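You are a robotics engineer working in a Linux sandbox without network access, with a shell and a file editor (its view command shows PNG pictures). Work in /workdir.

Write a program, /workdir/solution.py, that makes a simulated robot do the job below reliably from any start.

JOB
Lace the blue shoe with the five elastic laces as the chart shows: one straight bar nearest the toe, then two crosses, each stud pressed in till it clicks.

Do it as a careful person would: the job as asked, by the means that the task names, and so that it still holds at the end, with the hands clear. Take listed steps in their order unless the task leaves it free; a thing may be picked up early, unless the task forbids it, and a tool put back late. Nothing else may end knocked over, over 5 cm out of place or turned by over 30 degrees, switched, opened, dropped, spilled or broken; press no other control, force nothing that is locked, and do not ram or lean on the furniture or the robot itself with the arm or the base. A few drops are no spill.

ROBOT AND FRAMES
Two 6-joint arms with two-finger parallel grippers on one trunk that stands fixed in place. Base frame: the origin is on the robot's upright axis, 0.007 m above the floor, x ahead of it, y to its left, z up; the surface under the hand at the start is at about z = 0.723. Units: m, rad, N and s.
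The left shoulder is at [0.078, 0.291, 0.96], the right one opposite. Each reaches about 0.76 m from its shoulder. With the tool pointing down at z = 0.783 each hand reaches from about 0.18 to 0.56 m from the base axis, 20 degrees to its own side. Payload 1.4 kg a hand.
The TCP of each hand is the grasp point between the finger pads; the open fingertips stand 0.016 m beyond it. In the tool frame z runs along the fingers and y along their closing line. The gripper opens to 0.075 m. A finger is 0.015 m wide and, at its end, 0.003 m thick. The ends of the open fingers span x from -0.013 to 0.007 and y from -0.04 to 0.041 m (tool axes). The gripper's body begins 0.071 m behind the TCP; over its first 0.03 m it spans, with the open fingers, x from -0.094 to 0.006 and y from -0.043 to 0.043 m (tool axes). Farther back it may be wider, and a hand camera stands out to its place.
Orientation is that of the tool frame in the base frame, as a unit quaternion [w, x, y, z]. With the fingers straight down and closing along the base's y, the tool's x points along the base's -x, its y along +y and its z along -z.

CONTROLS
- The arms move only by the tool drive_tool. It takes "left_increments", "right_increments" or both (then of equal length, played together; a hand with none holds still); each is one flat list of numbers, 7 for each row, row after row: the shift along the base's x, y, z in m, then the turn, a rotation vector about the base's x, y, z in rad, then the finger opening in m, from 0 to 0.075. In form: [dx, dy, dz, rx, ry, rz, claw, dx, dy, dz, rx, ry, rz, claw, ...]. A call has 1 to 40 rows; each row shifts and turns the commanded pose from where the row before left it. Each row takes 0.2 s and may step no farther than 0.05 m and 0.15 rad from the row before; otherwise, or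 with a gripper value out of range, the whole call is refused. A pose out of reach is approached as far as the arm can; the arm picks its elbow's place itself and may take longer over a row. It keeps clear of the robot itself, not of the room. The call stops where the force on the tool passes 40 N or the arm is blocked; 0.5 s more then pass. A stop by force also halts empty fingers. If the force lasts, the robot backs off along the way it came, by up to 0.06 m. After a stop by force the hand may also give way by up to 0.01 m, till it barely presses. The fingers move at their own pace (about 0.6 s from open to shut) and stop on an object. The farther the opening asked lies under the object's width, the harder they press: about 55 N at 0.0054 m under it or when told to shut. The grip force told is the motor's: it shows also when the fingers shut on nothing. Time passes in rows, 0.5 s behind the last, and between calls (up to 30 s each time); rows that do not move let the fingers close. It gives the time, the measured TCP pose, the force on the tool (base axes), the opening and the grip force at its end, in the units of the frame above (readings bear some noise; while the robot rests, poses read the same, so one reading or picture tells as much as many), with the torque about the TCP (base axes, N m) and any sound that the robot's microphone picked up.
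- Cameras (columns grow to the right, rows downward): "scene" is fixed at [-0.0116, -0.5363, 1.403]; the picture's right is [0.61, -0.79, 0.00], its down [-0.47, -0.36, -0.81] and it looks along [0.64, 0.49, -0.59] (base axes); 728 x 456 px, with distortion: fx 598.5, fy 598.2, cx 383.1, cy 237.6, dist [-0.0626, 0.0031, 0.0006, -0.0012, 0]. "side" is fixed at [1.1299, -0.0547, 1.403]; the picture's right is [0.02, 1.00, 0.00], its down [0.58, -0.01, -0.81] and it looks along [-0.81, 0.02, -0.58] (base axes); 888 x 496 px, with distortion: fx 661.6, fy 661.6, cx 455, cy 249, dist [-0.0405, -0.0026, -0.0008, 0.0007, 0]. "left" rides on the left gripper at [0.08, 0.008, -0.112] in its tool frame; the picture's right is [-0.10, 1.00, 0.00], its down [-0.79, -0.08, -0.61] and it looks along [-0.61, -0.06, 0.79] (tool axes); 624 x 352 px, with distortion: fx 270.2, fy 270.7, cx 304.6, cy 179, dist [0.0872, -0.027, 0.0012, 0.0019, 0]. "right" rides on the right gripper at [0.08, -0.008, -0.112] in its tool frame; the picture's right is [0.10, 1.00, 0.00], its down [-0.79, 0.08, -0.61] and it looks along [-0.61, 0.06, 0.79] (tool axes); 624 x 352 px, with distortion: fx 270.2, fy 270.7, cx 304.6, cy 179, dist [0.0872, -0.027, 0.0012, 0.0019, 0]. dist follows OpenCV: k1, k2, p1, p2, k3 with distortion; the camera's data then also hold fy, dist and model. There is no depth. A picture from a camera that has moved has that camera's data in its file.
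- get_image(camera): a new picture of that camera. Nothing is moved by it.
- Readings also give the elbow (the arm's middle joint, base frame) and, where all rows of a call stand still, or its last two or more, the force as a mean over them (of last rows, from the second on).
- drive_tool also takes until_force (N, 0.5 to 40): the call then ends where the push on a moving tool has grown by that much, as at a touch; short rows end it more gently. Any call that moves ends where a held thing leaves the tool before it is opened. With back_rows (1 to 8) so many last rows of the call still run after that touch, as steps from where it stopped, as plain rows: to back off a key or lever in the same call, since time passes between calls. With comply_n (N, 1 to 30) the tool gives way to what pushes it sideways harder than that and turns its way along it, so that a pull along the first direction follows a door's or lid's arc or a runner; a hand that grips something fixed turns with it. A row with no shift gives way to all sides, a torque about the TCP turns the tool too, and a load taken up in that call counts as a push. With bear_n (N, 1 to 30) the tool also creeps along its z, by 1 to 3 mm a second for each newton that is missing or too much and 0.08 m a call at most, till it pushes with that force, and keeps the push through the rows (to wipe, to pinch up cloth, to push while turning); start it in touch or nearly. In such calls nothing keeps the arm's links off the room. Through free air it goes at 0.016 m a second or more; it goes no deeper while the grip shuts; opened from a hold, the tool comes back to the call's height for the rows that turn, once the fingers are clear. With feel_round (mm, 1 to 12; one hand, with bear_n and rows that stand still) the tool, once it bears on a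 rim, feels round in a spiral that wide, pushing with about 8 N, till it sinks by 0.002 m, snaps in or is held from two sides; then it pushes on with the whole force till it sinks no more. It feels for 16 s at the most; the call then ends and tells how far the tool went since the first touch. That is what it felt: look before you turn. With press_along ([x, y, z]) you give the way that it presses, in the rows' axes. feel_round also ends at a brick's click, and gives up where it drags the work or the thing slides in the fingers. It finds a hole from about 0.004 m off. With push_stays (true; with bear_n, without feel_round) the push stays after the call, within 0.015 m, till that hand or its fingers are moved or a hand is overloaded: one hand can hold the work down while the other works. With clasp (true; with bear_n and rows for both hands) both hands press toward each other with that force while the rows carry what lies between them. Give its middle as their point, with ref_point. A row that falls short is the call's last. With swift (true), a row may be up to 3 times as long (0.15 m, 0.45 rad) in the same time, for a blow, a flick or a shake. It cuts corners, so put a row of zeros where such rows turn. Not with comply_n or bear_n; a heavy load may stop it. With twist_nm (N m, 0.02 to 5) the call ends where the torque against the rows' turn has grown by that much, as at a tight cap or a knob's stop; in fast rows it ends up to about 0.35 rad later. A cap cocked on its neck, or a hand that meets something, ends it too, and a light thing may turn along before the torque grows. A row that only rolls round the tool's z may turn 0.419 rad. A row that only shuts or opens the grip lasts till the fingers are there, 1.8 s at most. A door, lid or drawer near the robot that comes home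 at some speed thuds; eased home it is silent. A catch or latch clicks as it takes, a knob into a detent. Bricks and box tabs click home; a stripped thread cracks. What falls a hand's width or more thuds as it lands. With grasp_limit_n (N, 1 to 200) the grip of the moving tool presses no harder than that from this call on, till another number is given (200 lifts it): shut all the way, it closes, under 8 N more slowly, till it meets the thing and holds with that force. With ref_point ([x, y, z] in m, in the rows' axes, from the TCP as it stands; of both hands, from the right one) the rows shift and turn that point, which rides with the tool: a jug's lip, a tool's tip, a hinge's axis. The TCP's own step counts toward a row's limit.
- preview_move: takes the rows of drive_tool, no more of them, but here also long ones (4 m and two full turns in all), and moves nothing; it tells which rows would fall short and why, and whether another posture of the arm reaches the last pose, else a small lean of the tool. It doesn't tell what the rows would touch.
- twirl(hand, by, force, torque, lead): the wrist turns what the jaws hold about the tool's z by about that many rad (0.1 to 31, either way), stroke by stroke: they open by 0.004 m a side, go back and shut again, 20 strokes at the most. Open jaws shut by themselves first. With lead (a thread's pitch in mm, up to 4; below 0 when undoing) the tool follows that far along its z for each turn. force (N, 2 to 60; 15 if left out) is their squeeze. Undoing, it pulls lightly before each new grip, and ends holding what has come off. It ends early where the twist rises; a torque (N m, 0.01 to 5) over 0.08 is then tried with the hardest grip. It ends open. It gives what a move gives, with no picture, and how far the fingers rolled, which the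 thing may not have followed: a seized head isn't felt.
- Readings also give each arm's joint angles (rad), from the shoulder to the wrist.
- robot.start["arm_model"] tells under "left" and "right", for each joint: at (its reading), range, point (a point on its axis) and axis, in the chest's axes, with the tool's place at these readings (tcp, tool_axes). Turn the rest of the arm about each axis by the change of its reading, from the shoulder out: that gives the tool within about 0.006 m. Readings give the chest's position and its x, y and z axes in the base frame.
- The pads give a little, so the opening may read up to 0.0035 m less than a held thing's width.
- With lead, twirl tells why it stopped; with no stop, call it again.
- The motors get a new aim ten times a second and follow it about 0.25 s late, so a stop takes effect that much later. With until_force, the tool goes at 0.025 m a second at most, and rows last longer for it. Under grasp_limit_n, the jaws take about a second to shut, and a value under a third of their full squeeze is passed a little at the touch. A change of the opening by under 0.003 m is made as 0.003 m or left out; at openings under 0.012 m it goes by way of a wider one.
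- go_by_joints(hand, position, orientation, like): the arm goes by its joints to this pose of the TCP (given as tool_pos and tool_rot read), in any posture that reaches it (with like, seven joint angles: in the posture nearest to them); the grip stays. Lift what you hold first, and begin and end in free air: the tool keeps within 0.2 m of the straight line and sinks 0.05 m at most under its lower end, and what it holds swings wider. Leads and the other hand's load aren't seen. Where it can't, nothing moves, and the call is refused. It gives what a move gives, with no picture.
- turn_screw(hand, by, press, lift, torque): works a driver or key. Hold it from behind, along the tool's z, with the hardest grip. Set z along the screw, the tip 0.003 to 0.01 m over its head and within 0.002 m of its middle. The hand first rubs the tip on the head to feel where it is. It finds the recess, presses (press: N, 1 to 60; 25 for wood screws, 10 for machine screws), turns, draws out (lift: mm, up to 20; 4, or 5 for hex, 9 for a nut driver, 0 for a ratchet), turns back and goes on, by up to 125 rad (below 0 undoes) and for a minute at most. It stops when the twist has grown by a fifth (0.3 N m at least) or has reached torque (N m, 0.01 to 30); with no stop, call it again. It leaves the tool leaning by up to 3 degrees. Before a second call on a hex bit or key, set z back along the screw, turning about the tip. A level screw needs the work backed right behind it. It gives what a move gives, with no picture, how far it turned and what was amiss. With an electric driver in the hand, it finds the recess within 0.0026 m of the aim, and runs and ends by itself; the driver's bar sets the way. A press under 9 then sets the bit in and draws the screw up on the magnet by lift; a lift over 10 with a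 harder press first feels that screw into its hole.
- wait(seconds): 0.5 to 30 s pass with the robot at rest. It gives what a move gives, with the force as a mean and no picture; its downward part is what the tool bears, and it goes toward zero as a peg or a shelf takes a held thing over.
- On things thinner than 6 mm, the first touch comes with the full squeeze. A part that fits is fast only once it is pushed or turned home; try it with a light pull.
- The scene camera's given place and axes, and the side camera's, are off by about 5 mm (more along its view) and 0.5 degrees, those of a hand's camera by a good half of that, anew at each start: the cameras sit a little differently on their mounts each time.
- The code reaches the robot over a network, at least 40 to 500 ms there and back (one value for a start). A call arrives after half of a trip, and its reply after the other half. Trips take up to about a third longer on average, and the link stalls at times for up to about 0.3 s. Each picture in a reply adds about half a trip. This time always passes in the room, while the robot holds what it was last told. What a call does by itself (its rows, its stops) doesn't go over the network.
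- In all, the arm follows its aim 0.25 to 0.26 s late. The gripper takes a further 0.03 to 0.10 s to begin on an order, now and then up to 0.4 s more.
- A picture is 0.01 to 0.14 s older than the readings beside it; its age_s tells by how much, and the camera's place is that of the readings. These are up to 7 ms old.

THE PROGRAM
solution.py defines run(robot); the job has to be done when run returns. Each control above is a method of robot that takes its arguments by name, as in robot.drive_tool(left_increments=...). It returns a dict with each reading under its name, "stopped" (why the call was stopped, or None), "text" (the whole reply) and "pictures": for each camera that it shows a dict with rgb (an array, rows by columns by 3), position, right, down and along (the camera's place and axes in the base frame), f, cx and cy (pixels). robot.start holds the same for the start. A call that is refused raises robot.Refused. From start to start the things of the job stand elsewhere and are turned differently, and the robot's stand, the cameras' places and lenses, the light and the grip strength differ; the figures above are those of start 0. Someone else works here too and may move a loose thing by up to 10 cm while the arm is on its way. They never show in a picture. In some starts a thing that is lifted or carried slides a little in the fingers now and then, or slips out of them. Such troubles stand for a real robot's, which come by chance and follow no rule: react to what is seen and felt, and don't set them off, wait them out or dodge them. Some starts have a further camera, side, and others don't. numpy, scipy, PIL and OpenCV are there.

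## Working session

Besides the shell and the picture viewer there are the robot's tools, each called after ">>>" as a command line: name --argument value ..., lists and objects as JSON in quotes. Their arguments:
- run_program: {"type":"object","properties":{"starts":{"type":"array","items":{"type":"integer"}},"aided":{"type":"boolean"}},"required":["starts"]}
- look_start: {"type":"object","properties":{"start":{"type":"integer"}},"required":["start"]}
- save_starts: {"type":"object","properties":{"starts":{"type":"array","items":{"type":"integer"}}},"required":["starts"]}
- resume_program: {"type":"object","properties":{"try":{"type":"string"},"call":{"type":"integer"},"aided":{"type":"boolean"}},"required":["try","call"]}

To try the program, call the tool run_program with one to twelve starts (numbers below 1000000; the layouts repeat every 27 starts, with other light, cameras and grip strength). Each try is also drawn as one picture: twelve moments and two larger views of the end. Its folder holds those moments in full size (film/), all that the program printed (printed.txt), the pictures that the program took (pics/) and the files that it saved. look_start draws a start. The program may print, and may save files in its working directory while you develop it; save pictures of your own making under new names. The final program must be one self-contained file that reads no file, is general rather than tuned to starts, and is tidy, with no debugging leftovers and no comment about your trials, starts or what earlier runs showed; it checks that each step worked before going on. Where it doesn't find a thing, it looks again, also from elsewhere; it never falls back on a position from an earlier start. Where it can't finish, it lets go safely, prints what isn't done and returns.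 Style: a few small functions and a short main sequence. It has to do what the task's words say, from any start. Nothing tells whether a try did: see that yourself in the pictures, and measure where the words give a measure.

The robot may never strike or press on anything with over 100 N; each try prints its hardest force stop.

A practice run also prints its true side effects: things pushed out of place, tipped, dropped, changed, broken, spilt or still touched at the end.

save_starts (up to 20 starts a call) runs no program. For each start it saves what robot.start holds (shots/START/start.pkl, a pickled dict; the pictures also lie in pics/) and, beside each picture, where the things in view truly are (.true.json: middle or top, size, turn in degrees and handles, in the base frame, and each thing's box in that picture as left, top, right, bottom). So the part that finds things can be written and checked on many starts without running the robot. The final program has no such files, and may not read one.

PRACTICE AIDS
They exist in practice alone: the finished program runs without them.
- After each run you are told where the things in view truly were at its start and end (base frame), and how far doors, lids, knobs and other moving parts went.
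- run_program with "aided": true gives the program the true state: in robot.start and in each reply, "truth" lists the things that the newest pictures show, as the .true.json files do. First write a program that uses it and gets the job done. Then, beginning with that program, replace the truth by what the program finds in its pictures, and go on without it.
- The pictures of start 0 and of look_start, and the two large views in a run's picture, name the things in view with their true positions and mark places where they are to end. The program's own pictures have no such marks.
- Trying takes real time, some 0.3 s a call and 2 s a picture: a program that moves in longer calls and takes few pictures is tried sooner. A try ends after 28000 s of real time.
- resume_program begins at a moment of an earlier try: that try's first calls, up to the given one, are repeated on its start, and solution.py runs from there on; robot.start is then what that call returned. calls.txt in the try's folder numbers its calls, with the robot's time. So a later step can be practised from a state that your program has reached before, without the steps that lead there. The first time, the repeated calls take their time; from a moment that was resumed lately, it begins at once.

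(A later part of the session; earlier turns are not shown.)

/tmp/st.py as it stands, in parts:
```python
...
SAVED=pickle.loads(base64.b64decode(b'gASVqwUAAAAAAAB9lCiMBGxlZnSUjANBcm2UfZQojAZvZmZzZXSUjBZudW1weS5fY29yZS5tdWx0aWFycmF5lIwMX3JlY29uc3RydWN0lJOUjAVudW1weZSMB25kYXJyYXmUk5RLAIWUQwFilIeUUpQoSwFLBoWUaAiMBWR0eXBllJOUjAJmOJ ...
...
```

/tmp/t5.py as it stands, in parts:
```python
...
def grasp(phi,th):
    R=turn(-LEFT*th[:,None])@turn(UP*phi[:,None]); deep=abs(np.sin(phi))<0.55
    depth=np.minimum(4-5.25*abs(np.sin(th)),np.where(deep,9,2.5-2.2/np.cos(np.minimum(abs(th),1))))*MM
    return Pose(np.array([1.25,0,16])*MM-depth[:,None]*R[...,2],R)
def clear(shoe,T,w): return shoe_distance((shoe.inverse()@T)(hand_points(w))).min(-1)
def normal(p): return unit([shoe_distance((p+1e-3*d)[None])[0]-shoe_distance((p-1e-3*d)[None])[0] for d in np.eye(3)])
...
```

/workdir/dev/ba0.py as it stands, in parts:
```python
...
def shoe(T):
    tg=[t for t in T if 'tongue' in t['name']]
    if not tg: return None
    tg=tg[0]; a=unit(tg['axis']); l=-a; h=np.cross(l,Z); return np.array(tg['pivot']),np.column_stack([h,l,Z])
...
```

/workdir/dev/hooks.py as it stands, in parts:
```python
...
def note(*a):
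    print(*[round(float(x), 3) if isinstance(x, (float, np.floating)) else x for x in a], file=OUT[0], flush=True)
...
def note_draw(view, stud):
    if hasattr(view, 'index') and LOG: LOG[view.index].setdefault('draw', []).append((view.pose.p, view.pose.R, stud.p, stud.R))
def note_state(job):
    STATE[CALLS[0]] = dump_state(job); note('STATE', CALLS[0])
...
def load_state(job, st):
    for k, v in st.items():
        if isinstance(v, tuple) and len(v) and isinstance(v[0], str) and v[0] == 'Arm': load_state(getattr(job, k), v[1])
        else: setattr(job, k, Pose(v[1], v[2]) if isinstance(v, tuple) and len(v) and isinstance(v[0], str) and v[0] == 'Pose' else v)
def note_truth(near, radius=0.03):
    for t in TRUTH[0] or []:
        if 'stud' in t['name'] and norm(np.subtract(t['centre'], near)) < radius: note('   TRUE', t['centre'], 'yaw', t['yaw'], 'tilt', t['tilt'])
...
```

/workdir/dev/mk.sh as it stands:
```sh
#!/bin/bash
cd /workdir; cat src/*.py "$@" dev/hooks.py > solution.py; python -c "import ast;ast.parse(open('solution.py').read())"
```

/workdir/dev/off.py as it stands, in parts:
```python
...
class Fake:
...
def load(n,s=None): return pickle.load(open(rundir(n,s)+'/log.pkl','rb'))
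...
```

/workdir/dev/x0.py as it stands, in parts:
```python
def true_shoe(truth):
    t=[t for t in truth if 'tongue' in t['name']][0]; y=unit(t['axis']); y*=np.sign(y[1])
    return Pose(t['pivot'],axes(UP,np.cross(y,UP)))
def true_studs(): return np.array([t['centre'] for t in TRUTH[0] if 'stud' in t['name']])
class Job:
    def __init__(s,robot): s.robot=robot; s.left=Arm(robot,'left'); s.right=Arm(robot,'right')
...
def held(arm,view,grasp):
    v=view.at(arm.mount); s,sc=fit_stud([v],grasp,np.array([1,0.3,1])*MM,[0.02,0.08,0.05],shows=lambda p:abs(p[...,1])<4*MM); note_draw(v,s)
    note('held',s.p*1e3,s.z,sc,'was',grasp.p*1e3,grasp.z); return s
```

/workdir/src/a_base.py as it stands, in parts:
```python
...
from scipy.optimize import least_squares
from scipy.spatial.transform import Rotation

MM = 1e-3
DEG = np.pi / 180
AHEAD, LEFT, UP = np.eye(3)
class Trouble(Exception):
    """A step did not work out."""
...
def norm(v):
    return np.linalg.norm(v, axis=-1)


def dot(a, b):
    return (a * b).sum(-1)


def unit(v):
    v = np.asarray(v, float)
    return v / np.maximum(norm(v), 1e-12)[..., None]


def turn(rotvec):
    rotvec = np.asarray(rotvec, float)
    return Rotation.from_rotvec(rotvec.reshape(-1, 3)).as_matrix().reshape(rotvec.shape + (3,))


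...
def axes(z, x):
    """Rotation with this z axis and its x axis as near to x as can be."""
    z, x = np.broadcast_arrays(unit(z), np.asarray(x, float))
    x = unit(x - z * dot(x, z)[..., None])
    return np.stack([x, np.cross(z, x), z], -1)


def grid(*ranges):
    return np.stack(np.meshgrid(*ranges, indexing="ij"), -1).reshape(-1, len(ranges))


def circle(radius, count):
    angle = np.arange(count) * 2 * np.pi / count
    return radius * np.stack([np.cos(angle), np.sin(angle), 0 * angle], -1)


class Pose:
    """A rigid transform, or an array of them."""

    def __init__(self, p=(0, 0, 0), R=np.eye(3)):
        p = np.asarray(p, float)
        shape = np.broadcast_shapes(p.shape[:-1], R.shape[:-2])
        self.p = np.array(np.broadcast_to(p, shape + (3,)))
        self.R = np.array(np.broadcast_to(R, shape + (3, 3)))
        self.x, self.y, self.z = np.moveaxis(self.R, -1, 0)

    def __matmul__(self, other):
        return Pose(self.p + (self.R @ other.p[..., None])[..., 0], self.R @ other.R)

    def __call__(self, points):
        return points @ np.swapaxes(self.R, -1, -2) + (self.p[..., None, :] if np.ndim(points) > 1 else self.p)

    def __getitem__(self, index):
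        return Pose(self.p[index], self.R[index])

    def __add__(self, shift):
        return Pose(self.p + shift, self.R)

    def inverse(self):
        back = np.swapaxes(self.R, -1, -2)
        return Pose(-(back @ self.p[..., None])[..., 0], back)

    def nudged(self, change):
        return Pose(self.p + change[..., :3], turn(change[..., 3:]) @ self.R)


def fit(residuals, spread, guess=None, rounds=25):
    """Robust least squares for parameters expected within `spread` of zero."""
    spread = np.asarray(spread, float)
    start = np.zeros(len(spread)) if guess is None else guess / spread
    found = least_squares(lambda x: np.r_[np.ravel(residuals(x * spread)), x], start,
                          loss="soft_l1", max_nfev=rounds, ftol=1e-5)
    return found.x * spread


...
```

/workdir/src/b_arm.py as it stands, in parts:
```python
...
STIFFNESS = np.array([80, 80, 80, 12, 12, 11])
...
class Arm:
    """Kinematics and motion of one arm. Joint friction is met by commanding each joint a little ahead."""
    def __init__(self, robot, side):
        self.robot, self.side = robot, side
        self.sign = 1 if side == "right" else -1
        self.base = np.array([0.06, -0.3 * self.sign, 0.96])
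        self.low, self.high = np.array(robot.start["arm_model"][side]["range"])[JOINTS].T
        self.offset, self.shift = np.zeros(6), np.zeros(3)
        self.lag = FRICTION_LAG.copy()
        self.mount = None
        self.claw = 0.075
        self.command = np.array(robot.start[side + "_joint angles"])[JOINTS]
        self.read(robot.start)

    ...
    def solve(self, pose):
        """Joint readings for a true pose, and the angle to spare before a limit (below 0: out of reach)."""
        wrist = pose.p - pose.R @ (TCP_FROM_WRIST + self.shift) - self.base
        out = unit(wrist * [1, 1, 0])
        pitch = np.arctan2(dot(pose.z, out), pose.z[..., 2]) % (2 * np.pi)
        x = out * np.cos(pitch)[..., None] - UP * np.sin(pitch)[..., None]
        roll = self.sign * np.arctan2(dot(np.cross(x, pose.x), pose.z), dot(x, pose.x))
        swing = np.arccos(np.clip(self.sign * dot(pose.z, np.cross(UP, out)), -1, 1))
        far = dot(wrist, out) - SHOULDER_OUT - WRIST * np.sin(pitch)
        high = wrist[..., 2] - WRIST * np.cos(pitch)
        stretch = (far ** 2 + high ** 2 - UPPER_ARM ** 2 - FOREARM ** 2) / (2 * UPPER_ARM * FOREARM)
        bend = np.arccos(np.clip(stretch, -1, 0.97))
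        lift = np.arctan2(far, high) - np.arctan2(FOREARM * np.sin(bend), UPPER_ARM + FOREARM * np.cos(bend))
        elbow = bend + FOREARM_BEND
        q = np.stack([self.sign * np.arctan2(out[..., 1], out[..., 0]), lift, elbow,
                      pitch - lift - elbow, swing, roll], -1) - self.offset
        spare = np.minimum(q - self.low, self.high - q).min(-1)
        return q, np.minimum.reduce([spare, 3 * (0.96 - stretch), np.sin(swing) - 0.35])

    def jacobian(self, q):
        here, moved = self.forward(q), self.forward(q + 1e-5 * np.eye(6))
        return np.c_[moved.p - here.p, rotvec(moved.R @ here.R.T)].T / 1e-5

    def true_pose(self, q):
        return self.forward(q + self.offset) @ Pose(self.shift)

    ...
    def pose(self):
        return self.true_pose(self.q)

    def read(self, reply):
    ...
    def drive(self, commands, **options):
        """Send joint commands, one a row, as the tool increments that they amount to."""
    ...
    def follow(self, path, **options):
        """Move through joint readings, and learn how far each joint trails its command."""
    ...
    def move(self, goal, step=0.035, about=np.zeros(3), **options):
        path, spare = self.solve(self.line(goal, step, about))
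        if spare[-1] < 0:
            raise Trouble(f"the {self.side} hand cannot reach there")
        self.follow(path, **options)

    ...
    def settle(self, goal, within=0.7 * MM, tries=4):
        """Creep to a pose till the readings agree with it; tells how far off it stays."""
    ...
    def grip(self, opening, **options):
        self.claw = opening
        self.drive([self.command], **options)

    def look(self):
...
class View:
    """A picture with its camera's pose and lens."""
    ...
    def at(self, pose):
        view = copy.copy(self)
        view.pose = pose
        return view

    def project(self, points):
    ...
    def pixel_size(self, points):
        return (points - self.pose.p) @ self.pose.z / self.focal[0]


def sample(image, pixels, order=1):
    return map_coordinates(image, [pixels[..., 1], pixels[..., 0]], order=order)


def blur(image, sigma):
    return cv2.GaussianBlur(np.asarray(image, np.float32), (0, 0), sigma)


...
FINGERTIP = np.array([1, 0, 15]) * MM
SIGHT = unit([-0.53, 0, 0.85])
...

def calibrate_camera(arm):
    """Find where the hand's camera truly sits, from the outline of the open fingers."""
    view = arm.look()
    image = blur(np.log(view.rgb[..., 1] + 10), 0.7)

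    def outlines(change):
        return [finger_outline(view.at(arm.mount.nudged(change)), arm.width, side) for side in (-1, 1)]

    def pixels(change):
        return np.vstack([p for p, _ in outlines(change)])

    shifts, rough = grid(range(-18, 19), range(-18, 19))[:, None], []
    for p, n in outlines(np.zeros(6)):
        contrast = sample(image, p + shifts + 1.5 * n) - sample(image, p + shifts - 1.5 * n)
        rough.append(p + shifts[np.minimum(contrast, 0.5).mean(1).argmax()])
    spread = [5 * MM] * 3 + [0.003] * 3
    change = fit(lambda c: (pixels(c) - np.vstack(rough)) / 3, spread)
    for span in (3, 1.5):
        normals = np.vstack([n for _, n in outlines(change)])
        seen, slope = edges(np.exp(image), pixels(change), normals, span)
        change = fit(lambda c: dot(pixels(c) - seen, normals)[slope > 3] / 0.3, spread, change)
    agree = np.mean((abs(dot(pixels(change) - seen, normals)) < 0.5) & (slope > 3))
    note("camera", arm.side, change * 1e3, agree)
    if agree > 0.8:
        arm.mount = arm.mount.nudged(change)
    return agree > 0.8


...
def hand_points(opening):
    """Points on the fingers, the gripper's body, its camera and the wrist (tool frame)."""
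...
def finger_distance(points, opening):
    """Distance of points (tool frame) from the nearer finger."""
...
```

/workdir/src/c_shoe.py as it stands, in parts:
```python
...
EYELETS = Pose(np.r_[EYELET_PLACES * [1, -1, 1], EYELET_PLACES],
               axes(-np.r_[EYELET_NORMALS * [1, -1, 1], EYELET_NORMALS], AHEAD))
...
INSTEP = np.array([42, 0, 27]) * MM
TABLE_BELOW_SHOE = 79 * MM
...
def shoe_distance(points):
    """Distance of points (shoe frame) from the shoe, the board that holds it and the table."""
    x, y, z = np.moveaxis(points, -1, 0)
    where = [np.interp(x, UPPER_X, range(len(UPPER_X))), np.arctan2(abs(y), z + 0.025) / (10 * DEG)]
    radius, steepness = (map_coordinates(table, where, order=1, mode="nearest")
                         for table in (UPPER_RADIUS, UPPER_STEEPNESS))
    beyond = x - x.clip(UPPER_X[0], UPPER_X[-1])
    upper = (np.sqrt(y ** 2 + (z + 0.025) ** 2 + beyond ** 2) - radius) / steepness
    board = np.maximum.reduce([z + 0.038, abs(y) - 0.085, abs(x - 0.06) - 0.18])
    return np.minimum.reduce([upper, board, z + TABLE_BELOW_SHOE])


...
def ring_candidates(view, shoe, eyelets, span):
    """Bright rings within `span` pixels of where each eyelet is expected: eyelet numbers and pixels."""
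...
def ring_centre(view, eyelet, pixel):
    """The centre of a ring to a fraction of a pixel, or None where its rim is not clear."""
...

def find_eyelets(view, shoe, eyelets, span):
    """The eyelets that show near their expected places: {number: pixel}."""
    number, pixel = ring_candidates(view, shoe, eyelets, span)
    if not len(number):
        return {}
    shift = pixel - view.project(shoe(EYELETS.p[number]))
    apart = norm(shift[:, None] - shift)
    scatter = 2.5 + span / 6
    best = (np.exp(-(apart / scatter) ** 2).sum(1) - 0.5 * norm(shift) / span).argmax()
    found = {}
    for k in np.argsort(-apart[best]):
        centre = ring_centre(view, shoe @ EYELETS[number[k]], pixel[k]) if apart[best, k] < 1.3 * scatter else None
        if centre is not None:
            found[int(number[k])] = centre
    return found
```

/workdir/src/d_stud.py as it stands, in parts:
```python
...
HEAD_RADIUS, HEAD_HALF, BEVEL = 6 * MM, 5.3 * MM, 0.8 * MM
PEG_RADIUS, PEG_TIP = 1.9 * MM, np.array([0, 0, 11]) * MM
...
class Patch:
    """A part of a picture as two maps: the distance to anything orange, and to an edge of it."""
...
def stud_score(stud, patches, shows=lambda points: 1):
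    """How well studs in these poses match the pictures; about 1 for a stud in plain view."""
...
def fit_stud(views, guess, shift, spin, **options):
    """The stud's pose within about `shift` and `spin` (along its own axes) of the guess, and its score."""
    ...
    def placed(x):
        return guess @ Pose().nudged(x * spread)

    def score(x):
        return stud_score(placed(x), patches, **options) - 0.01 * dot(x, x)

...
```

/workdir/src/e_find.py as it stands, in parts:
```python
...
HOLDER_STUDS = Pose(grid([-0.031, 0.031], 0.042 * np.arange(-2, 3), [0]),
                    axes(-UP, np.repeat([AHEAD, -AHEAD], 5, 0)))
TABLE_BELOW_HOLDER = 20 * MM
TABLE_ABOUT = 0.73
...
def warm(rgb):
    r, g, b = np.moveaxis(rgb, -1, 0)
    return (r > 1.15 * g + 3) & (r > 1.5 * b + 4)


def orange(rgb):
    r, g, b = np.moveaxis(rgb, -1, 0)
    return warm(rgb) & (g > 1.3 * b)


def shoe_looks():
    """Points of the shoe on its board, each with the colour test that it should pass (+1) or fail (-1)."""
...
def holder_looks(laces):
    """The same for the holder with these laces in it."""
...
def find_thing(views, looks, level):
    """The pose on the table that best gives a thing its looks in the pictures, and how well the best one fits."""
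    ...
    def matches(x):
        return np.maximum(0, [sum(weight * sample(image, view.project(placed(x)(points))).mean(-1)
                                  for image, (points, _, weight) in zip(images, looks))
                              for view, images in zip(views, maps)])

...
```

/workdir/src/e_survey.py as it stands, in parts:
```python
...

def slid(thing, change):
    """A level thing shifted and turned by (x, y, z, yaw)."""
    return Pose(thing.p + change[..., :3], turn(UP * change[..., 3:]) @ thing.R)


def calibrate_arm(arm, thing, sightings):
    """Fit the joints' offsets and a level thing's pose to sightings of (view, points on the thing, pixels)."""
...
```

```bash
cd /workdir && git init -q . 2>/dev/null; rm src/e_survey.py; python - <<'E'
s=open('src/c_shoe.py').read()
i=s.index('def find_eyelets')
s=s[:i]+'''def agreeing(number, pixel, expected, span):
    """Of marks found near their expected pixels, those that are off in the same way: {number: pixel}."""
    if not len(number):
        return {}
    shift = pixel - expected[number]
    apart = norm(shift[:, None] - shift) / (2.5 + span / 6)
    best = (np.exp(-apart ** 2).sum(1) - 0.5 * norm(shift) / span).argmax()
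    return {int(number[k]): pixel[k] for k in np.argsort(-apart[best]) if apart[best, k] < 1.3}


def find_eyelets(view, shoe, eyelets, span):
    """The eyelets that show near their expected places: {number: pixel}."""
    rough = agreeing(*ring_candidates(view, shoe, eyelets, span), view.project(shoe(EYELETS.p)), span)
    found = {e: ring_centre(view, shoe @ EYELETS[e], pixel) for e, pixel in rough.items()}
    return {e: pixel for e, pixel in found.items() if pixel is not None}


'''
s=s.replace("""    \"\"\"Distance of points (shoe frame) from the shoe, the board that holds it and the table.\"\"\"""","""    \"\"\"Distance of points (shoe frame) from the shoe and the board that holds it.\"\"\"""").replace("return np.minimum.reduce([upper, board, z + TABLE_BELOW_SHOE])","return np.minimum(upper, board)")
open('src/c_shoe.py','w').write(s)
s=open('src/e_find.py').read()
s=s.replace("view.project(placed(x)(points))).mean(-1)","view.project(placed(x)(points)), 0).mean(-1)")
s+='''def thickness(view):
    """For each pixel, how many pixels it lies inside something orange."""
    return cv2.distanceTransform(warm(blur(view.rgb, 0.6)).astype(np.uint8), cv2.DIST_L2, 5) - 0.8


def find_heads(view, holder, studs, span):
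    """The holder's studs that show near their expected places: {number: pixel}."""
    cores = thickness(view) * view.pixel_size(holder.p) > 3.3 * MM
    centres = cv2.connectedComponentsWithStats(cores.astype(np.uint8))[3][1:]
    expected = view.project(holder(HOLDER_STUDS.p))
    k, near = np.nonzero(norm(expected[studs, None] - centres) < span)
    return agreeing(np.array(studs)[k], centres[near], expected, span)


'''
open('src/e_find.py','w').write(s)
s=open('src/a_base.py').read()
s=s.replace('''def fit(residuals''','''def slid(thing, change):
    """A level thing shifted and turned by (x, y, z, yaw)."""
    return Pose(thing.p + change[..., :3], turn(UP * change[..., 3:]) @ thing.R)


def fit(residuals''').replace("from scipy.spatial.transform","from scipy.spatial import cKDTree\nfrom scipy.spatial.transform")
s=s.replace('''class Pose:''','''def sphere(count):
    z, angle = np.linspace(-1, 1, count + 2)[1:-1], 2.39996 * np.arange(count)
    return np.c_[np.sqrt(1 - z * z) * np.cos(angle), np.sqrt(1 - z * z) * np.sin(angle), z]


class Pose:''')
open('src/a_base.py','w').write(s)
s=open('src/d_stud.py').read()
s+='''def spot(views, places):
    """Of these places, the one where the pictures most agree on a blob the size of a stud's head."""
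    radii = [sample(thickness(view), view.project(places)) * view.pixel_size(places) for view in views]
    fits = -np.minimum(abs(np.array(radii) - HEAD_RADIUS), HEAD_RADIUS).mean(0)
    note("spot", fits.max() * 1e3)
    if fits.max() < -2.5 * MM:
        raise Trouble("no stud is to be seen")
    return places[fits.argmax()]


def find_stud(views, near):
    """The pose of a stud that lies any way round near a place, and its score."""
    patches = [Patch(view, near, 0.025) for view in views]
    tips = np.repeat(sphere(300), 8, 0)
    tries = Pose(near, axes(tips, np.random.default_rng(0).normal(size=tips.shape)))
    scores, found = stud_score(tries, patches), []
    for _ in range(8):
        guess = tries[scores.argmax()]
        scores[tips @ guess.z > 0.75] = -np.inf
        found.append(fit_stud(views, guess, 1.5 * MM, [0.35, 0.35, 1.5]))
    note("find_stud", [(s.z.round(1).tolist(), round(float(c), 2)) for s, c in sorted(found, key=lambda f: -f[1])[:5]])
    return max(found, key=lambda pair: pair[1])


'''
open('src/d_stud.py','w').write(s)
E
cat > src/f_plan.py <<'E'
# ---------------------------------------------------------------- planning moves

HEAD_POINTS = np.vstack([circle(HEAD_RADIUS, 12) + UP * z for z in (-HEAD_HALF, 0, HEAD_HALF)])
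OPENING = 20 * MM


class Job:
    """What is known of the work."""

    def __init__(self, robot):
        self.robot = robot
        self.left, self.right = Arm(robot, "left"), Arm(robot, "right")
        self.shoe = self.holder = None
        self.stock = list(range(5))
        self.seated = []

    def other(self, arm):
        return self.left if arm is self.right else self.right

    def ground(self, points):
        """Distance of points from the table, the shoe and the holder."""
        x, y, z = np.moveaxis(self.holder.inverse()(points), -1, 0)
        holder = np.maximum.reduce([abs(x) - 0.055, abs(y) - 0.11, z + 0.006])
        return np.minimum.reduce([shoe_distance(self.shoe.inverse()(points)), holder, z + TABLE_BELOW_HOLDER])

    def heads(self):
        """Points on the heads of the studs in the shoe and in the holder."""
        seats = self.shoe @ EYELETS[self.seated] @ Pose(-UP * HEAD_HALF)
        stock = self.holder @ HOLDER_STUDS[self.stock + [k + 5 for k in self.stock]]
        return np.r_[seats(HEAD_POINTS), stock(HEAD_POINTS)].reshape(-1, 3)


def strain(job, arm, tools, opening, sunk=0, other=None):
    """How awkward tool poses are: near 0 when well in reach and clear of everything, over 1 when not.

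    `sunk` is how far the ground is known to lie under its model here, `other` where the other hand will be.
    """
    spare = arm.solve(tools)[1]
    tools, shape = tools[spare > 0], hand_points(opening)
    points = tools(shape)
    other_hand = cKDTree((other or job.other(arm).pose)(hand_points(job.other(arm).width)))
    gaps = [(job.ground(points) + sunk - 0.06 * norm(shape - FINGERTIP)).min(-1),
            finger_distance(tools.inverse()(job.heads()), opening).min(-1, initial=1),
            (other_hand.query(points, distance_upper_bound=0.06)[0].min(-1) - 0.02) / 5]
    cost = np.full(len(spare), np.inf)
    cost[spare > 0] = np.exp(-spare[spare > 0] / 0.06) + np.exp(-np.array(gaps) / (1.2 * MM)).sum(0)
    return cost


def best_of(costs, what):
    note("   best", what, np.min(costs))
    if np.min(costs) > 6:
        raise Trouble(f"there is no room {what}")
    return np.argmin(costs)


def travel(job, arm, goal, step=0.035, sunk=0):
    """Take the fingertips to the goal, straight or in as low an arc as keeps the hand clear."""
    q, spare = arm.solve(goal)
    if spare < 0:
        raise Trouble(f"the {arm.side} hand cannot reach there")
    start, shift = arm.pose(FINGERTIP), goal(FINGERTIP) - arm.pose(FINGERTIP)
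    paths, costs = [], []
    for arc in (0, 0.006, 0.015, 0.03, 0.06, 0.1):
        count = int(1.5 * max((norm(shift) + arc) / step, norm(q - arm.q) / 0.16)) + 2
        t = np.sin(np.linspace(0, np.pi / 2, count + 1)[1:, None]) ** 2
        R = arm.true_pose(arm.q + (q - arm.q) * t).R
        path = arm.solve(Pose(start + shift * t + UP * arc * np.sin(np.pi * t) ** 0.7 - R @ FINGERTIP, R))[0]
        paths.append(np.vstack([path[:-1].clip(arm.low + 0.04, arm.high - 0.04), q]))
        costs.append(strain(job, arm, arm.true_pose(paths[-1][:-1]), max(arm.width, arm.claw), sunk).max() + 8 * arc)
    arm.follow(paths[best_of(np.array(costs) / 3, f"for the {arm.side} hand to get there")])


def peek(job, arm, target, way, gap, roll=0):
    """A picture of a target `gap` beyond the fingertips, looking as nearly along `way` as the arm can."""
    ways = sphere(1500)
    ways = np.repeat(ways[np.argsort(-ways @ way)[:120]], 5, 0)
    rolls = roll + np.tile([-1, -0.5, 0, 0.5, 1], 120)
    R = axes(ways, turn(UP * rolls[:, None]) @ (unit((arm.base - target) * [1, 1, 0]) - UP)) @ axes(SIGHT, AHEAD).T
    tools = Pose(target - gap * ways - R @ FINGERTIP, R)
    cost = strain(job, arm, tools, arm.claw, -8 * MM) + 10 * (1 - ways @ unit(way)) + 0.2 * (rolls - roll) ** 2
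    travel(job, arm, tools[best_of(cost, "to look")])
    return arm.look()


def all_grasps():
    """Ways to hold a stud, as its pose in the tool frame, and what speaks against each."""
    spin, tilt = grid(np.arange(0, 360, 15) * DEG, np.arange(-50, 91, 5) * DEG).T
    R = turn(-LEFT * tilt[:, None]) @ turn(UP * spin[:, None])
    over_cord = abs(np.sin(spin)) > 0.55
    depth = MM * np.minimum(4 - 5.25 * abs(np.sin(tilt)), np.where(over_cord, 0.3 - 1.5 * np.sin(tilt) ** 2, 4))
    return Pose(FINGERTIP + UP * MM - depth[:, None] * R[..., 2], R), 0.15 * over_cord + 0.4 * tilt ** 2


GRASPS, GRASP_COSTS = all_grasps()


def seats(job, eyelet, partner):
    """Poses in which a stud can go into an eyelet, and what speaks against each."""
    hole = job.shoe @ EYELETS[eyelet]
    spin, lean = grid(np.arange(-75, 76, 15) * DEG, [-6 * DEG, 0, 6 * DEG]).T
    R = turn(job.shoe.y * lean[:, None]) @ axes(hole.z, job.shoe(EYELETS.p[partner]) - hole.p) @ turn(UP * spin[:, None])
    return Pose(hole.p, R) @ Pose(-UP * HEAD_HALF), 0.8 * spin ** 2 + 60 * lean ** 2


def seating_costs(job, eyelet, partner, grasps):
    """For each grasp (rows) and each of the eyelet's seats, how awkward pressing the stud in is."""
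    studs, costs = seats(job, eyelet, partner)
    return np.array([strain(job, job.right, studs @ grasps[k].inverse(), 15 * MM, 2 * MM) + costs
                     for k in range(len(grasps.p))])


def way_back(job, arm, tool, sunk=0):
    """The clearest direction between the finger pads in which to come to a tool pose or leave it."""
    angles = np.arange(-60, 61, 15) * DEG
    ways = turn(tool.y * angles[:, None]) @ -tool.z
    costs = sum(strain(job, arm, tool + far * ways, max(arm.claw, arm.width), sunk) for far in (0.005, 0.015))
    return ways[np.argmin(costs + 0.02 * angles ** 2)]


E
cat > src/g_survey.py <<'E'
# ---------------------------------------------------------------- measuring the work

def calibrate_arm(arm, thing, marks, sightings):
    """Fit the arm's errors and a level thing's pose to sightings of its marks: (view, {mark: pixel})."""
    def misses(x):
        arm.offset, arm.shift = x[:6], x[6:9]
        cameras = arm.true_pose(np.array([view.q for view, _ in sightings])) @ arm.mount
        points = slid(thing, x[9:])(marks)
        return np.vstack([view.at(cameras[k]).project(points[list(found)]) - list(found.values())
                          for k, (view, found) in enumerate(sightings)])

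    x = fit(lambda x: misses(x) / 0.7, [0.002, 0.02, 0.02] + [0.03] * 3 + [2 * MM] * 3 + [0.05, 0.05, 0.03, 0.3])
    note("calibrated", arm.side, x * 1e3, len(misses(x)), np.median(norm(misses(x))))
    return slid(thing, x[9:]), np.median(norm(misses(x)))


def park(job, arm):
    out = turn(UP * 0.15 * arm.sign) @ AHEAD
    travel(job, arm, Pose(arm.base + 0.29 * out - 0.02 * UP, axes(0.45 * out - UP, -out)))


def find_work(job):
    """Find the shoe and the holder roughly, and set both hand cameras right."""
    views = [View(picture) for picture in job.robot.start["pictures"].values()]
    job.shoe, _ = find_thing(views, shoe_looks(), TABLE_ABOUT + TABLE_BELOW_SHOE)
    job.holder, _ = find_thing(views, holder_looks(job.stock), TABLE_ABOUT + TABLE_BELOW_HOLDER)
    for arm in (job.left, job.right):
        park(job, arm)
    for arm in (job.left, job.right):
        for aside in (0.05, 0, 0.1, -0.05):
            bare = np.array([0.38, -arm.sign * aside, TABLE_ABOUT])
            if calibrate_camera(arm, peek(job, arm, bare, 0.6 * unit(bare - arm.base) - UP, 0.09)):
                break
        else:
            raise Trouble(f"the {arm.side} camera does not show its fingers clearly")
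        park(job, arm)


def survey_shoe(job):
    """Look at the eyelets from all sides, which gives both the shoe's pose and the right arm's errors."""
    arm, sightings, miss = job.right, [], np.inf
    ways = [(0.7, 0, 0), (0.5, -0.5, 0), (1.2, -0.6, 0.5), (2.2, 0, 0), (1.2, 0.6, -0.5), (0.7, 0.6, 0.2),
            (0.4, 0.6, 1.2), (0.4, -0.6, -1.2)]
    for ahead, aside, roll in ways * 2:
        view = peek(job, arm, job.shoe(INSTEP), job.shoe.R @ [ahead, aside, -1], 0.05 if sightings else 0.085, roll)
        found = find_eyelets(view, job.shoe, range(10), 22 if sightings else 60)
        note("survey", sorted(found))
        if len(found) >= 4 and (sightings or {0, 4} <= {e % 5 for e in found}):
            sightings.append((view, found))
            job.shoe, miss = calibrate_arm(arm, job.shoe, EYELETS.p, sightings)
        if len(sightings) >= len(ways) and miss < 1:
            return
    raise Trouble("the eyelets cannot be made out")


def holder_view(job, arm, steep=1, aside=0, roll=0, gap=0.09):
    """Look at the holder: the view, and the studs that it shows."""
    out = unit((job.holder.p - arm.base) * [1, 1, 0])
    return peek(job, arm, job.holder.p + 0.02 * out, out + aside * np.cross(UP, out) - steep * UP, gap, roll)


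def survey_holder(job):
    """Look at the laces from several sides, which gives both the holder's pose and the left arm's errors."""
    arm, sightings = job.left, []
    for steep, aside, roll in [(0.8, 0, 0), (0.8, -0.5, 0.5), (0.45, 0, 0), (0.8, 0.5, -0.5), (1.3, 0, 0)]:
        view = holder_view(job, arm, steep, aside, roll, 0.1 if sightings else 0.13)
        if not sightings:
            job.holder, _ = find_thing([view], holder_looks(job.stock), job.holder.p[2])
        found = find_heads(view, job.holder, list(range(10)), 22)
        note("survey", sorted(found))
        if len(found) >= 5:
            sightings.append((view, found))
            job.holder, miss = calibrate_arm(arm, job.holder, HOLDER_STUDS.p, sightings)


E
python - <<'E'
s=open('/workdir/src/b_arm.py').read()
s=s.replace('def calibrate_camera(arm):','def calibrate_camera(arm, view):').replace('''fingers."""
    view = arm.look()
''','''fingers."""
''')
s=s.replace("bend = np.arccos(np.clip(stretch, -1, 0.97))","bend = np.arccos(np.clip(stretch, -1, 0.955))")
s=s.replace("3 * (0.96 - stretch)","3 * (0.957 - stretch)")
open('/workdir/src/b_arm.py','w').write(s)
s=open('/workdir/dev/x0.py').read()
open('/workdir/dev/x0.py','w').write(s[:s.index('class Job')])
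E
cat > /tmp/t7.py <<'E'
exec(open('/workdir/dev/off.py').read()); exec(open('/workdir/dev/x0.py').read())
def mkjob(s):
    job=Job(Fake(s)); T=json.load(open(f'shots/{s}/pics/000_scene.true.json'))['things']
    views=[View(p) for p in job.robot.start['pictures'].values()]
    job.shoe, _ = find_thing(views, shoe_looks(), TABLE_ABOUT + TABLE_BELOW_SHOE)
    job.holder, _ = find_thing(views, holder_looks(job.stock), TABLE_ABOUT + TABLE_BELOW_HOLDER)
    try: job.shoe=true_shoe(T)
    except Exception: pass
    job.holder.p[2]=job.shoe.p[2]-0.059
    return job
def gname(g): 
    th=np.arctan2(-g.z[0],g.z[2]); R=turn(LEFT*th)@g.R; return 'phi %d th %d'%(round(np.arctan2(R[1,0],R[0,0])/DEG),round(th/DEG))
if __name__=='__main__':
  for s in (6,18):
    job=mkjob(s); job.left.width=job.right.width=0.01
    job.left.q=job.left.solve(Pose([0.3,0.3,0.95],axes([0.4,0,-1],-AHEAD)))[0]
    C=[]
    for e,p,seated in ((0,5,[]),(2,6,[0,5,7,1]),(7,1,[0,5,2,6]),(4,8,[0,1,2,3,5,6,7,9]),(9,3,[0,1,2,4,5,6,7,8])):
        job.seated=seated; t=time.time(); c=seating_costs(job,e,p,GRASPS).min(1)+GRASP_COSTS; C.append(c)
        print(s,e,round(time.time()-t,1),gname(GRASPS[c.argmin()]),c.min().round(2))
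        if s==6 and e in (2,4): print(c.reshape(24,-1)[:,:17:2].T.clip(0,9).round(1))
    for P in ([0.42,0.05,0.9],[0.36,0.08,0.9],[0.38,0.0,0.9],[0.40,0.08,0.86]):
        res=[]
        for al in np.arange(-180,-59,20)*DEG:
            u=turn(UP*al)@AHEAD; B=Pose(P,axes(-u,UP))
            for be in (-0.4,0,0.4):
                A=Pose(B.p+UP*0.051-u*0.017,turn(np.cross(UP,u)*be)@axes(-UP,u)); g=Pose(FINGERTIP,turn(LEFT*0.65)@turn(UP*np.pi)); G=A@g.inverse()
                if job.left.solve(G)[1]<0.1: continue
                res.append((round(al/DEG),be,strain(job,job.right,B@GRASPS.inverse(),OPENING,other=G)))
        R=np.array([r[2] for r in res]); out=[]
        for c in C:
            i,j=np.unravel_index((R+c).argmin(),R.shape); out.append((res[i][:2],gname(GRASPS[j]),float((R+c).min().round(2))))
        print(P,out)
E
python /tmp/t7.py
```

```text
6 0 2.2 phi 0 th 10 0.1
6 2 2.1 phi 30 th 0 0.15
[[1.2 1.5 1.9 2.4 2.9 3.4 3.7 4.1 4.6 4.9 5.3 5.6 6.1 9.  9.  9.  2.5 2.  1.6 1.3 1.2 1.1 1.  1. ]
 [1.2 1.5 1.3 1.2 1.1 1.1 1.2 1.4 1.6 2.  2.5 2.8 3.  3.4 3.9 9.  2.6 2.1 1.7 1.4 1.2 1.  1.  1. ]
 [1.2 0.8 0.5 0.4 0.3 0.4 0.5 0.6 0.9 1.3 1.5 1.6 1.7 2.  2.4 2.4 1.9 1.6 1.3 1.1 1.1 1.  1.  1.1]
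 [1.  0.7 0.4 0.3 0.3 0.3 0.4 0.5 0.8 1.1 1.2 1.2 1.4 1.7 2.1 2.4 1.9 1.6 1.3 1.1 1.1 1.  1.1 1.2]
 [0.6 0.4 0.2 0.2 0.2 0.2 0.3 0.3 0.5 0.8 1.2 1.3 1.4 1.7 2.1 2.4 2.5 2.2 1.9 1.5 1.2 1.  1.3 1. ]
 [0.5 0.3 0.1 0.2 0.2 0.2 0.2 0.3 0.4 0.7 0.9 1.3 1.5 1.7 1.9 2.  2.5 2.4 1.9 1.5 1.2 1.1 1.1 0.8]
 [0.4 0.2 0.2 0.2 0.2 0.2 0.2 0.3 0.4 0.6 0.7 1.1 1.4 1.5 1.8 2.  2.5 2.4 1.9 1.5 1.2 1.1 0.9 0.7]
 [0.8 0.9 0.8 0.6 0.5 0.3 0.3 0.3 0.4 0.6 0.8 1.1 1.3 1.5 1.8 2.1 2.6 2.4 1.9 1.5 1.3 1.1 1.  0.9]
 [1.2 1.4 1.6 1.2 0.9 0.6 0.4 0.4 0.4 0.6 0.7 0.9 1.2 1.5 1.8 2.2 2.7 2.5 2.  1.6 1.3 1.1 1.1 1.2]]
6 7 2.0 phi -30 th 0 0.15
6 4 1.7 phi 45 th -15 0.22
[[1.3 1.  0.9 0.9 1.  1.1 1.4 1.8 2.3 3.2 9.  9.  9.  9.  9.  4.1 2.4 1.9 1.5 1.3 1.1 1.  1.1 1.3]
 [1.  0.7 0.6 0.5 0.6 0.8 1.  1.4 1.9 2.9 5.6 9.  9.  9.  9.  3.1 2.3 1.8 1.4 1.1 1.  0.9 1.1 1.3]
 [0.8 0.5 0.4 0.4 0.4 0.6 0.9 1.2 1.6 2.1 3.1 7.8 9.  9.  9.  3.1 2.2 1.7 1.3 1.  0.9 0.8 1.1 1.2]
 [0.5 0.4 0.3 0.2 0.3 0.4 0.6 0.9 1.2 1.7 2.4 2.7 3.1 3.6 5.3 3.2 2.1 1.6 1.2 1.  0.8 0.7 1.2 0.8]
 [0.5 0.3 0.2 0.2 0.2 0.3 0.4 0.6 0.9 1.3 1.8 2.5 2.9 3.4 4.2 2.4 2.  1.6 1.3 1.1 0.9 0.9 1.  0.7]
 [2.5 2.9 4.6 3.1 2.  1.5 1.1 0.9 0.7 0.7 1.2 1.3 1.6 2.  2.5 2.4 1.9 1.5 1.2 1.  1.  1.  1.8 2.1]
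 [2.6 3.1 9.  3.3 2.  1.5 1.1 0.9 0.7 0.6 1.1 1.2 1.5 1.9 2.4 2.5 2.  1.7 1.4 1.2 1.2 1.2 1.9 2.2]
 [3.4 3.9 9.  3.2 2.1 1.6 1.2 0.9 0.7 0.7 1.  1.1 1.4 1.8 2.3 2.7 4.  3.7 3.4 3.2 3.2 3.2 2.7 3. ]
 [9.  9.  9.  4.  2.1 1.6 1.2 1.  0.8 0.7 0.9 1.1 1.4 1.7 2.2 2.8 4.4 9.  9.  9.  9.  9.  9.  9. ]]
6 9 1.9 phi -45 th -5 0.18
[0.42, 0.05, 0.9] [((-100, 0), 'phi 135 th 0', 0.23), ((-100, 0.4), 'phi 90 th 0', 0.29), ((-80, 0), 'phi -105 th 15', 0.36), ((-80, 0.4), 'phi 45 th -20', 0.36), ((-100, 0.4), 'phi -75 th -10', 0.44)]
[0.36, 0.08, 0.9] [((-100, 0), 'phi 120 th 5', 0.22), ((-80, 0.4), 'phi 75 th -15', 0.3), ((-120, 0), 'phi -105 th 25', 0.41), ((-80, 0.4), 'phi 60 th -15', 0.37), ((-100, 0.4), 'phi -75 th -15', 0.54)]
[0.38, 0.0, 0.9] [((-120, 0), 'phi 135 th 10', 0.25), ((-80, 0.4), 'phi 60 th -25', 0.38), ((-120, 0), 'phi -120 th 25', 0.48), ((-80, 0.4), 'phi 45 th -25', 0.4), ((-80, 0), 'phi -30 th -35', 0.54)]
[0.4, 0.08, 0.86] [((-100, 0), 'phi 135 th 5', 0.23), ((-80, 0.4), 'phi 60 th -15', 0.31), ((-140, 0.4), 'phi -105 th 20', 0.39), ((-80, 0.4), 'phi 60 th -15', 0.37), ((-100, 0.4), 'phi -75 th -15', 0.53)]
18 0 1.6 phi 0 th 10 0.1
18 2 1.5 phi 30 th 0 0.15
18 7 1.6 phi -30 th 0 0.15
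18 4 1.6 phi 45 th -10 0.19
18 9 1.9 phi -45 th -10 0.19
[0.42, 0.05, 0.9] [((-100, 0), 'phi 135 th 0', 0.23), ((-100, 0.4), 'phi 90 th 0', 0.29), ((-80, 0), 'phi -105 th 15', 0.36), ((-80, 0.4), 'phi 45 th -20', 0.35), ((-100, 0.4), 'phi -75 th -10', 0.44)]
[0.36, 0.08, 0.9] [((-100, 0), 'phi 120 th 5', 0.22), ((-80, 0.4), 'phi 75 th -15', 0.3), ((-120, 0), 'phi -105 th 25', 0.41), ((-80, 0.4), 'phi 60 th -15', 0.37), ((-100, 0.4), 'phi -75 th -15', 0.54)]
[0.38, 0.0, 0.9] [((-120, 0), 'phi 135 th 10', 0.25), ((-80, 0.4), 'phi 60 th -25', 0.38), ((-120, 0), 'phi -120 th 25', 0.48), ((-80, 0.4), 'phi 45 th -25', 0.4), ((-80, 0), 'phi -30 th -35', 0.54)]
[0.4, 0.08, 0.86] [((-100, 0), 'phi 135 th 5', 0.23), ((-80, 0.4), 'phi 60 th -15', 0.31), ((-140, 0.4), 'phi -105 th 20', 0.39), ((-80, 0.4), 'phi 60 th -15', 0.37), ((-100, 0.4), 'phi -75 th -15', 0.53)]
```

```bash
cd /workdir && python - <<'E'
s=open('/workdir/src/b_arm.py').read()
s=s.replace("        self.mount = None\n","        self.mount = self.held = None\n")
open('/workdir/src/b_arm.py','w').write(s)
E
cat > src/h_skills.py <<'E'
# ---------------------------------------------------------------- taking studs

DANGLE_OUT, DANGLE_DOWN = 16 * MM, 51 * MM


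def check_held(arm, view=None):
    """Make sure that the stud is between the fingers, and measure how it sits there."""
    if not 7.5 * MM < arm.width < 12 * MM:
        raise Trouble(f"the {arm.side} hand holds no stud")
    view = (view or arm.look()).at(arm.mount)
    flat = Pose(arm.held.p * [1, 0, 1], axes(arm.held.z * [1, 0, 1], AHEAD + arm.held.z[0] * -UP))
    seen, score = fit_stud([view], flat, np.array([1.2, 0.3, 1.2]) * MM, [0.02, 0.12, 0],
                           shows=lambda points: (abs(points[..., 1]) < 4.2 * MM) * (np.arange(54) < 48))
    note_draw(view, seen)
    note("held", seen.p * 1e3, seen.z, score, "was", arm.held.p * 1e3, arm.held.z)
    arm.held = Pose(seen.p * [1, 0, 1], axes(seen.z * [1, 0, 1], arm.held.x))


def close_on(job, arm, stud, grasp, sunk=0):
    """Bring the fingers round a stud, correct the aim by a last look, and grip it."""
    arm.claw = OPENING
    back = way_back(job, arm, stud @ grasp.inverse(), sunk)
    travel(job, arm, stud @ grasp.inverse() + 0.035 * back, sunk=sunk)
    for far in (0.011, 0):
        arm.settle(stud @ grasp.inverse() + far * back, 0.9 * MM + far / 6)
        view = arm.look()
        seen, score = fit_stud([view], stud, 1.2 * MM, 0.05)
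        note_draw(view, seen)
        note("close_on", (stud.inverse() @ seen).p * 1e3, seen.z @ stud.R, score)
        if score < 0.5:
            raise Trouble("the stud is not where it was")
        stud = seen
    arm.held = arm.pose.inverse() @ stud
    arm.grip(0)
    check_held(arm)


def take_from_holder(job, arm):
    """Lift the lace nearest to the arm out of the holder by one of its studs."""
    studs = job.stock + [k + 5 for k in job.stock]
    view = holder_view(job, arm, 0.6)
    found = find_heads(view, job.holder, studs, 22)
    job.holder = slid(job.holder, fit(lambda x: view.project(slid(job.holder, x)(HOLDER_STUDS.p[list(found)]))
                                      - list(found.values()), [0.02, 0.02, 0.001, 0.2]))
    number = min(studs, key=lambda k: norm(job.holder(HOLDER_STUDS.p[k]) - arm.base))
    stud = job.holder @ HOLDER_STUDS[number]
    job.stock.remove(number % 5)
    tools = stud @ GRASPS.inverse()
    cost = strain(job, arm, tools, OPENING, MM) + 3 * (1 + GRASPS.x[:, 0] * 0 + dot(tools.x, stud.x) * 0) * norm(tools.z - unit(0.7 * stud.x - UP)) ** 2
    close_on(job, arm, stud, GRASPS[best_of(cost, "at the holder")], MM)
    arm.move(arm.pose + 0.015 * UP, 0.006)
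    arm.move(arm.pose + (0.06 * UP + 0.005 * stud.x), 0.012)
    arm.move(arm.pose + (0.05 * UP - 0.08 * stud.x))


def hand_over(job, giver, costs):
    """Hold a lace out by one stud, and let the other hand take the stud that dangles."""
    taker, toward = job.other(giver), giver.sign * LEFT
    dangling = Pose([0.42, -0.04 * giver.sign, 0.9], axes(-toward, UP))
    upper = Pose(dangling.p + DANGLE_DOWN * UP - DANGLE_OUT * toward, axes(-UP - 0.3 * toward, toward))
    travel(job, giver, upper @ giver.held.inverse())
    check_held(giver)
    taker.claw = 0.05
    views = [peek(job, taker, dangling.p, unit(ahead * AHEAD - toward - down * UP), 0.06)
             for ahead, down in [(1.3, 0.6), (-0.2, 0.4)]]
    near = spot(views, dangling.p + grid(*[np.arange(-0.03, 0.03, 0.001)] * 3))
    stud, score = fit_stud(views, Pose(near, dangling.R), 2 * MM, [0.4, 0.2, 0.1])
    note("dangling", (stud.p - dangling.p) * 1e3, stud.z, stud.x, score)
    note_draw(views[0], stud)
    note_draw(views[1], stud)
    note_truth(stud.p, 0.08)
    cost = costs + strain(job, taker, stud @ GRASPS.inverse(), OPENING)
    close_on(job, taker, stud, GRASPS[best_of(cost, "to take the lace over")])
    giver.grip(0.03)
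    giver.held = None
    giver.move(giver.pose + (0.02 * UP - 0.05 * toward))
    park(job, giver)


def take_from_shoe(job, first, costs):
    """Pick up the stud that hangs from the one seated in the eyelet `first`."""
    arm, side = job.right, -np.sign(EYELETS.p[first, 1])
    places = job.shoe(EYELETS.p[first] + grid(*[np.arange(-0.07, 0.07, 0.0015)] * 3))
    places = places[(abs(job.ground(places) - 0.006) < 0.005) & (norm(places - job.shoe(EYELETS.p[first])) < 0.07)]
    places = places[cKDTree(job.heads()).query(places)[0] > 5 * MM]
    target = job.shoe(EYELETS.p[first] * [1, -1.6, 1] - [0.025, 0, 0.01])
    arm.claw = 0.06
    views = [peek(job, arm, target, job.shoe.R @ unit([ahead, -side * inward, -1]), 0.035)
             for ahead, inward in [(0.4, 0.2), (0.5, 1.6), (2, 0.8)]]
    stud, score = find_stud(views, spot(views, places))
    local = job.shoe.inverse() @ stud
    note("loose", local.p * 1e3, local.z, local.x, score)
    note_draw(views[0], stud)
    note_draw(views[1], stud)
    note_draw(views[2], stud)
    note_truth(stud.p)
    sunk = -job.ground(stud(np.r_[HEAD_POINTS, [PEG_TIP]])).min()
    cost = costs + strain(job, arm, stud @ GRASPS.inverse(), OPENING, sunk)
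    close_on(job, arm, stud, GRASPS[best_of(cost, "to pick up the stud")], sunk)


# ---------------------------------------------------------------- pressing studs in

def pressing(arm, tools, forces):
    """Joint commands that make the held stud's tip push with these forces in these tool poses."""
    q = arm.solve(tools)[0]
    loads = np.c_[forces, np.cross(tools.R @ arm.held(PEG_TIP), forces)]
    return q + loads @ arm.jacobian(q[0] + arm.offset) / STIFFNESS


def press_in(arm, stud):
    """Press the held stud home from this pose, rocking it if need be; tells whether it clicked."""
    lag = arm.lag.copy()
    arm.move(stud @ arm.held.inverse())
    arm.lag = lag
    ramp = np.linspace(3, 30, 12)
    stages = [(np.zeros((12, 3)), ramp)] + [(circle(lean, 12) @ stud.R.T, np.full(12, 30)) for lean in (0.12, 0.22)]
    for leans, forces in stages:
        tools = Pose(stud(PEG_TIP), turn(leans) @ stud.R) @ Pose(-PEG_TIP) @ arm.held.inverse()
        usable = arm.solve(tools)[1] > 0.02
        arm.drive(pressing(arm, tools[usable], forces[usable, None] * stud.z))
        note("pressed", stud.inverse()((arm.pose @ arm.held)(PEG_TIP)) * 1e3 - PEG_TIP * 1e3)
        clicked = "snap" in arm.heard or "click" in arm.heard
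        if clicked:
            break
    arm.drive(np.linspace(arm.command, arm.q, 6)[1:])
    return clicked


def seat(job, eyelet, partner):
    """Press the stud that the right hand holds into an eyelet, and let go of it."""
    arm = job.right
    studs, _ = seats(job, eyelet, partner)
    stud = studs[best_of(seating_costs(job, eyelet, partner, arm.held[None]), "at the eyelet")]
    tool = stud @ arm.held.inverse()
    if partner not in job.seated:
        across = unit(job.shoe.R @ (EYELETS.p[partner] * LEFT))
        travel(job, arm, tool + (0.11 * UP + 0.05 * across))
        arm.move(tool + (0.04 * UP + 0.05 * across), 0.015)
    travel(job, arm, tool + -0.014 * stud.z, 0.008, 2 * MM)
    view = arm.look()
    check_held(arm, view)
    note("eyelets", {e: (p - view.project(job.shoe(EYELETS.p[e]))).round(1).tolist() for e, p in find_eyelets(view, job.shoe, set(range(10)) - set(job.seated), 10).items()})
    stud = studs[best_of(seating_costs(job, eyelet, partner, arm.held[None]) + norm(studs.x - stud.x), "at the eyelet")]
    arm.settle(stud @ arm.held.inverse() + -0.008 * stud.z, 1.5 * MM)
    if not press_in(arm, stud + -0.004 * stud.z):
        arm.move(arm.pose + -0.014 * stud.z, 0.006)
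        raise Trouble("the stud did not click")
    note_truth(arm.pose(arm.held.p), 0.025)
    arm.grip(15 * MM)
    arm.held = None
    arm.move(arm.pose + 0.025 * way_back(job, arm, arm.pose), 0.006)
    job.seated.append(eyelet)


E
cat > src/i_main.py <<'E'
# ---------------------------------------------------------------- the job

LACING = [(0, 5), (2, 6), (7, 1), (4, 8), (9, 3)]


def lace(job, first, second):
    if first not in job.seated:
        if job.right.held is None:
            take_from_holder(job, job.left)
            hand_over(job, job.left, seating_costs(job, first, second, GRASPS).min(1) + GRASP_COSTS)
            note_state(job)
        seat(job, first, second)
        note_state(job)
    if second not in job.seated:
        if job.right.held is None:
            take_from_shoe(job, first, seating_costs(job, second, first, GRASPS).min(1) + GRASP_COSTS)
            note_state(job)
        seat(job, second, first)
        park(job, job.right)
        note_state(job)


def run(robot):
    job = Job(robot)
    note_resume(job)
    if job.shoe is None:
        find_work(job)
        survey_holder(job)
        park(job, job.left)
        survey_shoe(job)
        park(job, job.right)
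        note_state(job)
    for first, second in LACING:
        lace(job, first, second)
E
cat >> dev/hooks.py <<'E'
def note_resume(job):
    if 'SAVED' in globals():
        load_state(job, SAVED)
        if 'right_tool_pos' in job.robot.start: job.left.read(job.robot.start); job.right.read(job.robot.start)
E
dev/mk.sh
```

```text
(no output)
```

>>> run_program --starts '[1]' --aided true

```text
start 1: the program ran to its end; ended at 153 s after 60 calls; force stops 0; side effects: elastic a is still touched; picture: runs/019_start1/film.png
truly, at the start (base frame, m): orange elastic lace middle [0.642, 0.134, 0.744]; lace stud middle [0.613, 0.146, 0.744], turned -112.0 degrees; lace stud middle [0.671, 0.122, 0.744], turned 68.0 degrees; orange elastic lace middle [0.626, 0.095, 0.744]; lace stud middle [0.597, 0.107, 0.744], turned -112.0 degrees; lace stud middle [0.655, 0.083, 0.744], turned 68.0 degrees; orange elastic lace middle [0.61, 0.056, 0.744]; lace stud middle [0.582, 0.068, 0.744], turned -112.0 degrees; lace stud middle [0.639, 0.045, 0.744], turned 68.0 degrees; orange elastic lace middle [0.594, 0.017, 0.744]; lace stud middle [0.566, 0.029, 0.744], turned -112.0 degrees; lace stud middle [0.623, 0.006, 0.744], turned 68.0 degrees; orange elastic lace middle [0.579, -0.021, 0.744]; lace stud middle [0.55, -0.01, 0.744], turned -112.0 degrees; lace stud middle [0.607, -0.033, 0.744], turned 68.0 degrees; blue shoe tongue middle [0.504, -0.329, 0.828], turned to -6.5 degrees (shut -43.0, open 0.0)
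truly, at the end (base frame, m): orange elastic lace middle [0.642, 0.134, 0.744]; lace stud middle [0.613, 0.146, 0.744], turned -112.0 degrees; lace stud middle [0.671, 0.122, 0.744], turned 68.0 degrees; orange elastic lace middle [0.626, 0.095, 0.744]; lace stud middle [0.597, 0.107, 0.744], turned -112.0 degrees; lace stud middle [0.655, 0.084, 0.744], turned 68.0 degrees; orange elastic lace middle [0.432, 0.052, 0.916]; lace stud middle [0.432, 0.062, 0.942], turned -180.0 degrees; lace stud middle [0.43, 0.053, 0.886], turned -1.0 degrees; orange elastic lace middle [0.594, 0.017, 0.744]; lace stud middle [0.566, 0.029, 0.744], turned -112.0 degrees; lace stud middle [0.623, 0.006, 0.744], turned 68.0 degrees; orange elastic lace middle [0.579, -0.021, 0.744]; lace stud middle [0.55, -0.01, 0.744], turned -112.0 degrees; lace stud middle [0.607, -0.033, 0.744], turned 68.0 degrees; lace holder middle [0.61, 0.056, 0.734], turned -112.0 degrees
truly, parts that move: blue shoe tongue turns from -43 (shut) to 0 (open) degrees: -6.5 at the start, -6.5 to -6.5 on the way, -6.5 at the end
rm, tools[best_of(cost, "to look")])
    ~~~~~~^^^^^^^^^^^^^^^^^^^^^^^^^^^^^^^^^^^^^^^^^^^
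  File "solution.py", line 794, in travel
    arm.follow(paths[best_of(np.array(costs) / 3, f"for the {arm.side} hand to get there")])
    ~~~~~~~~~~^^^^^^^^^^^^^^^^^^^^^^^^^^^^^^^^^^^^^^^^^^^^^^^^^^^^^^^^^^^^^^^^^^^^^^^^^^^^^^
  File "solution.py", line 247, in follow
    self.drive(commands[1:] + easing, **options)
    ~~~~~~~~~~^^^^^^^^^^^^^^^^^^^^^^^^^^^^^^^^^^
  File "solution.py", line 222, in drive
    raise Trouble(f"the {self.side} arm was stopped")
<run_path>.Trouble: the right arm was stopped
```

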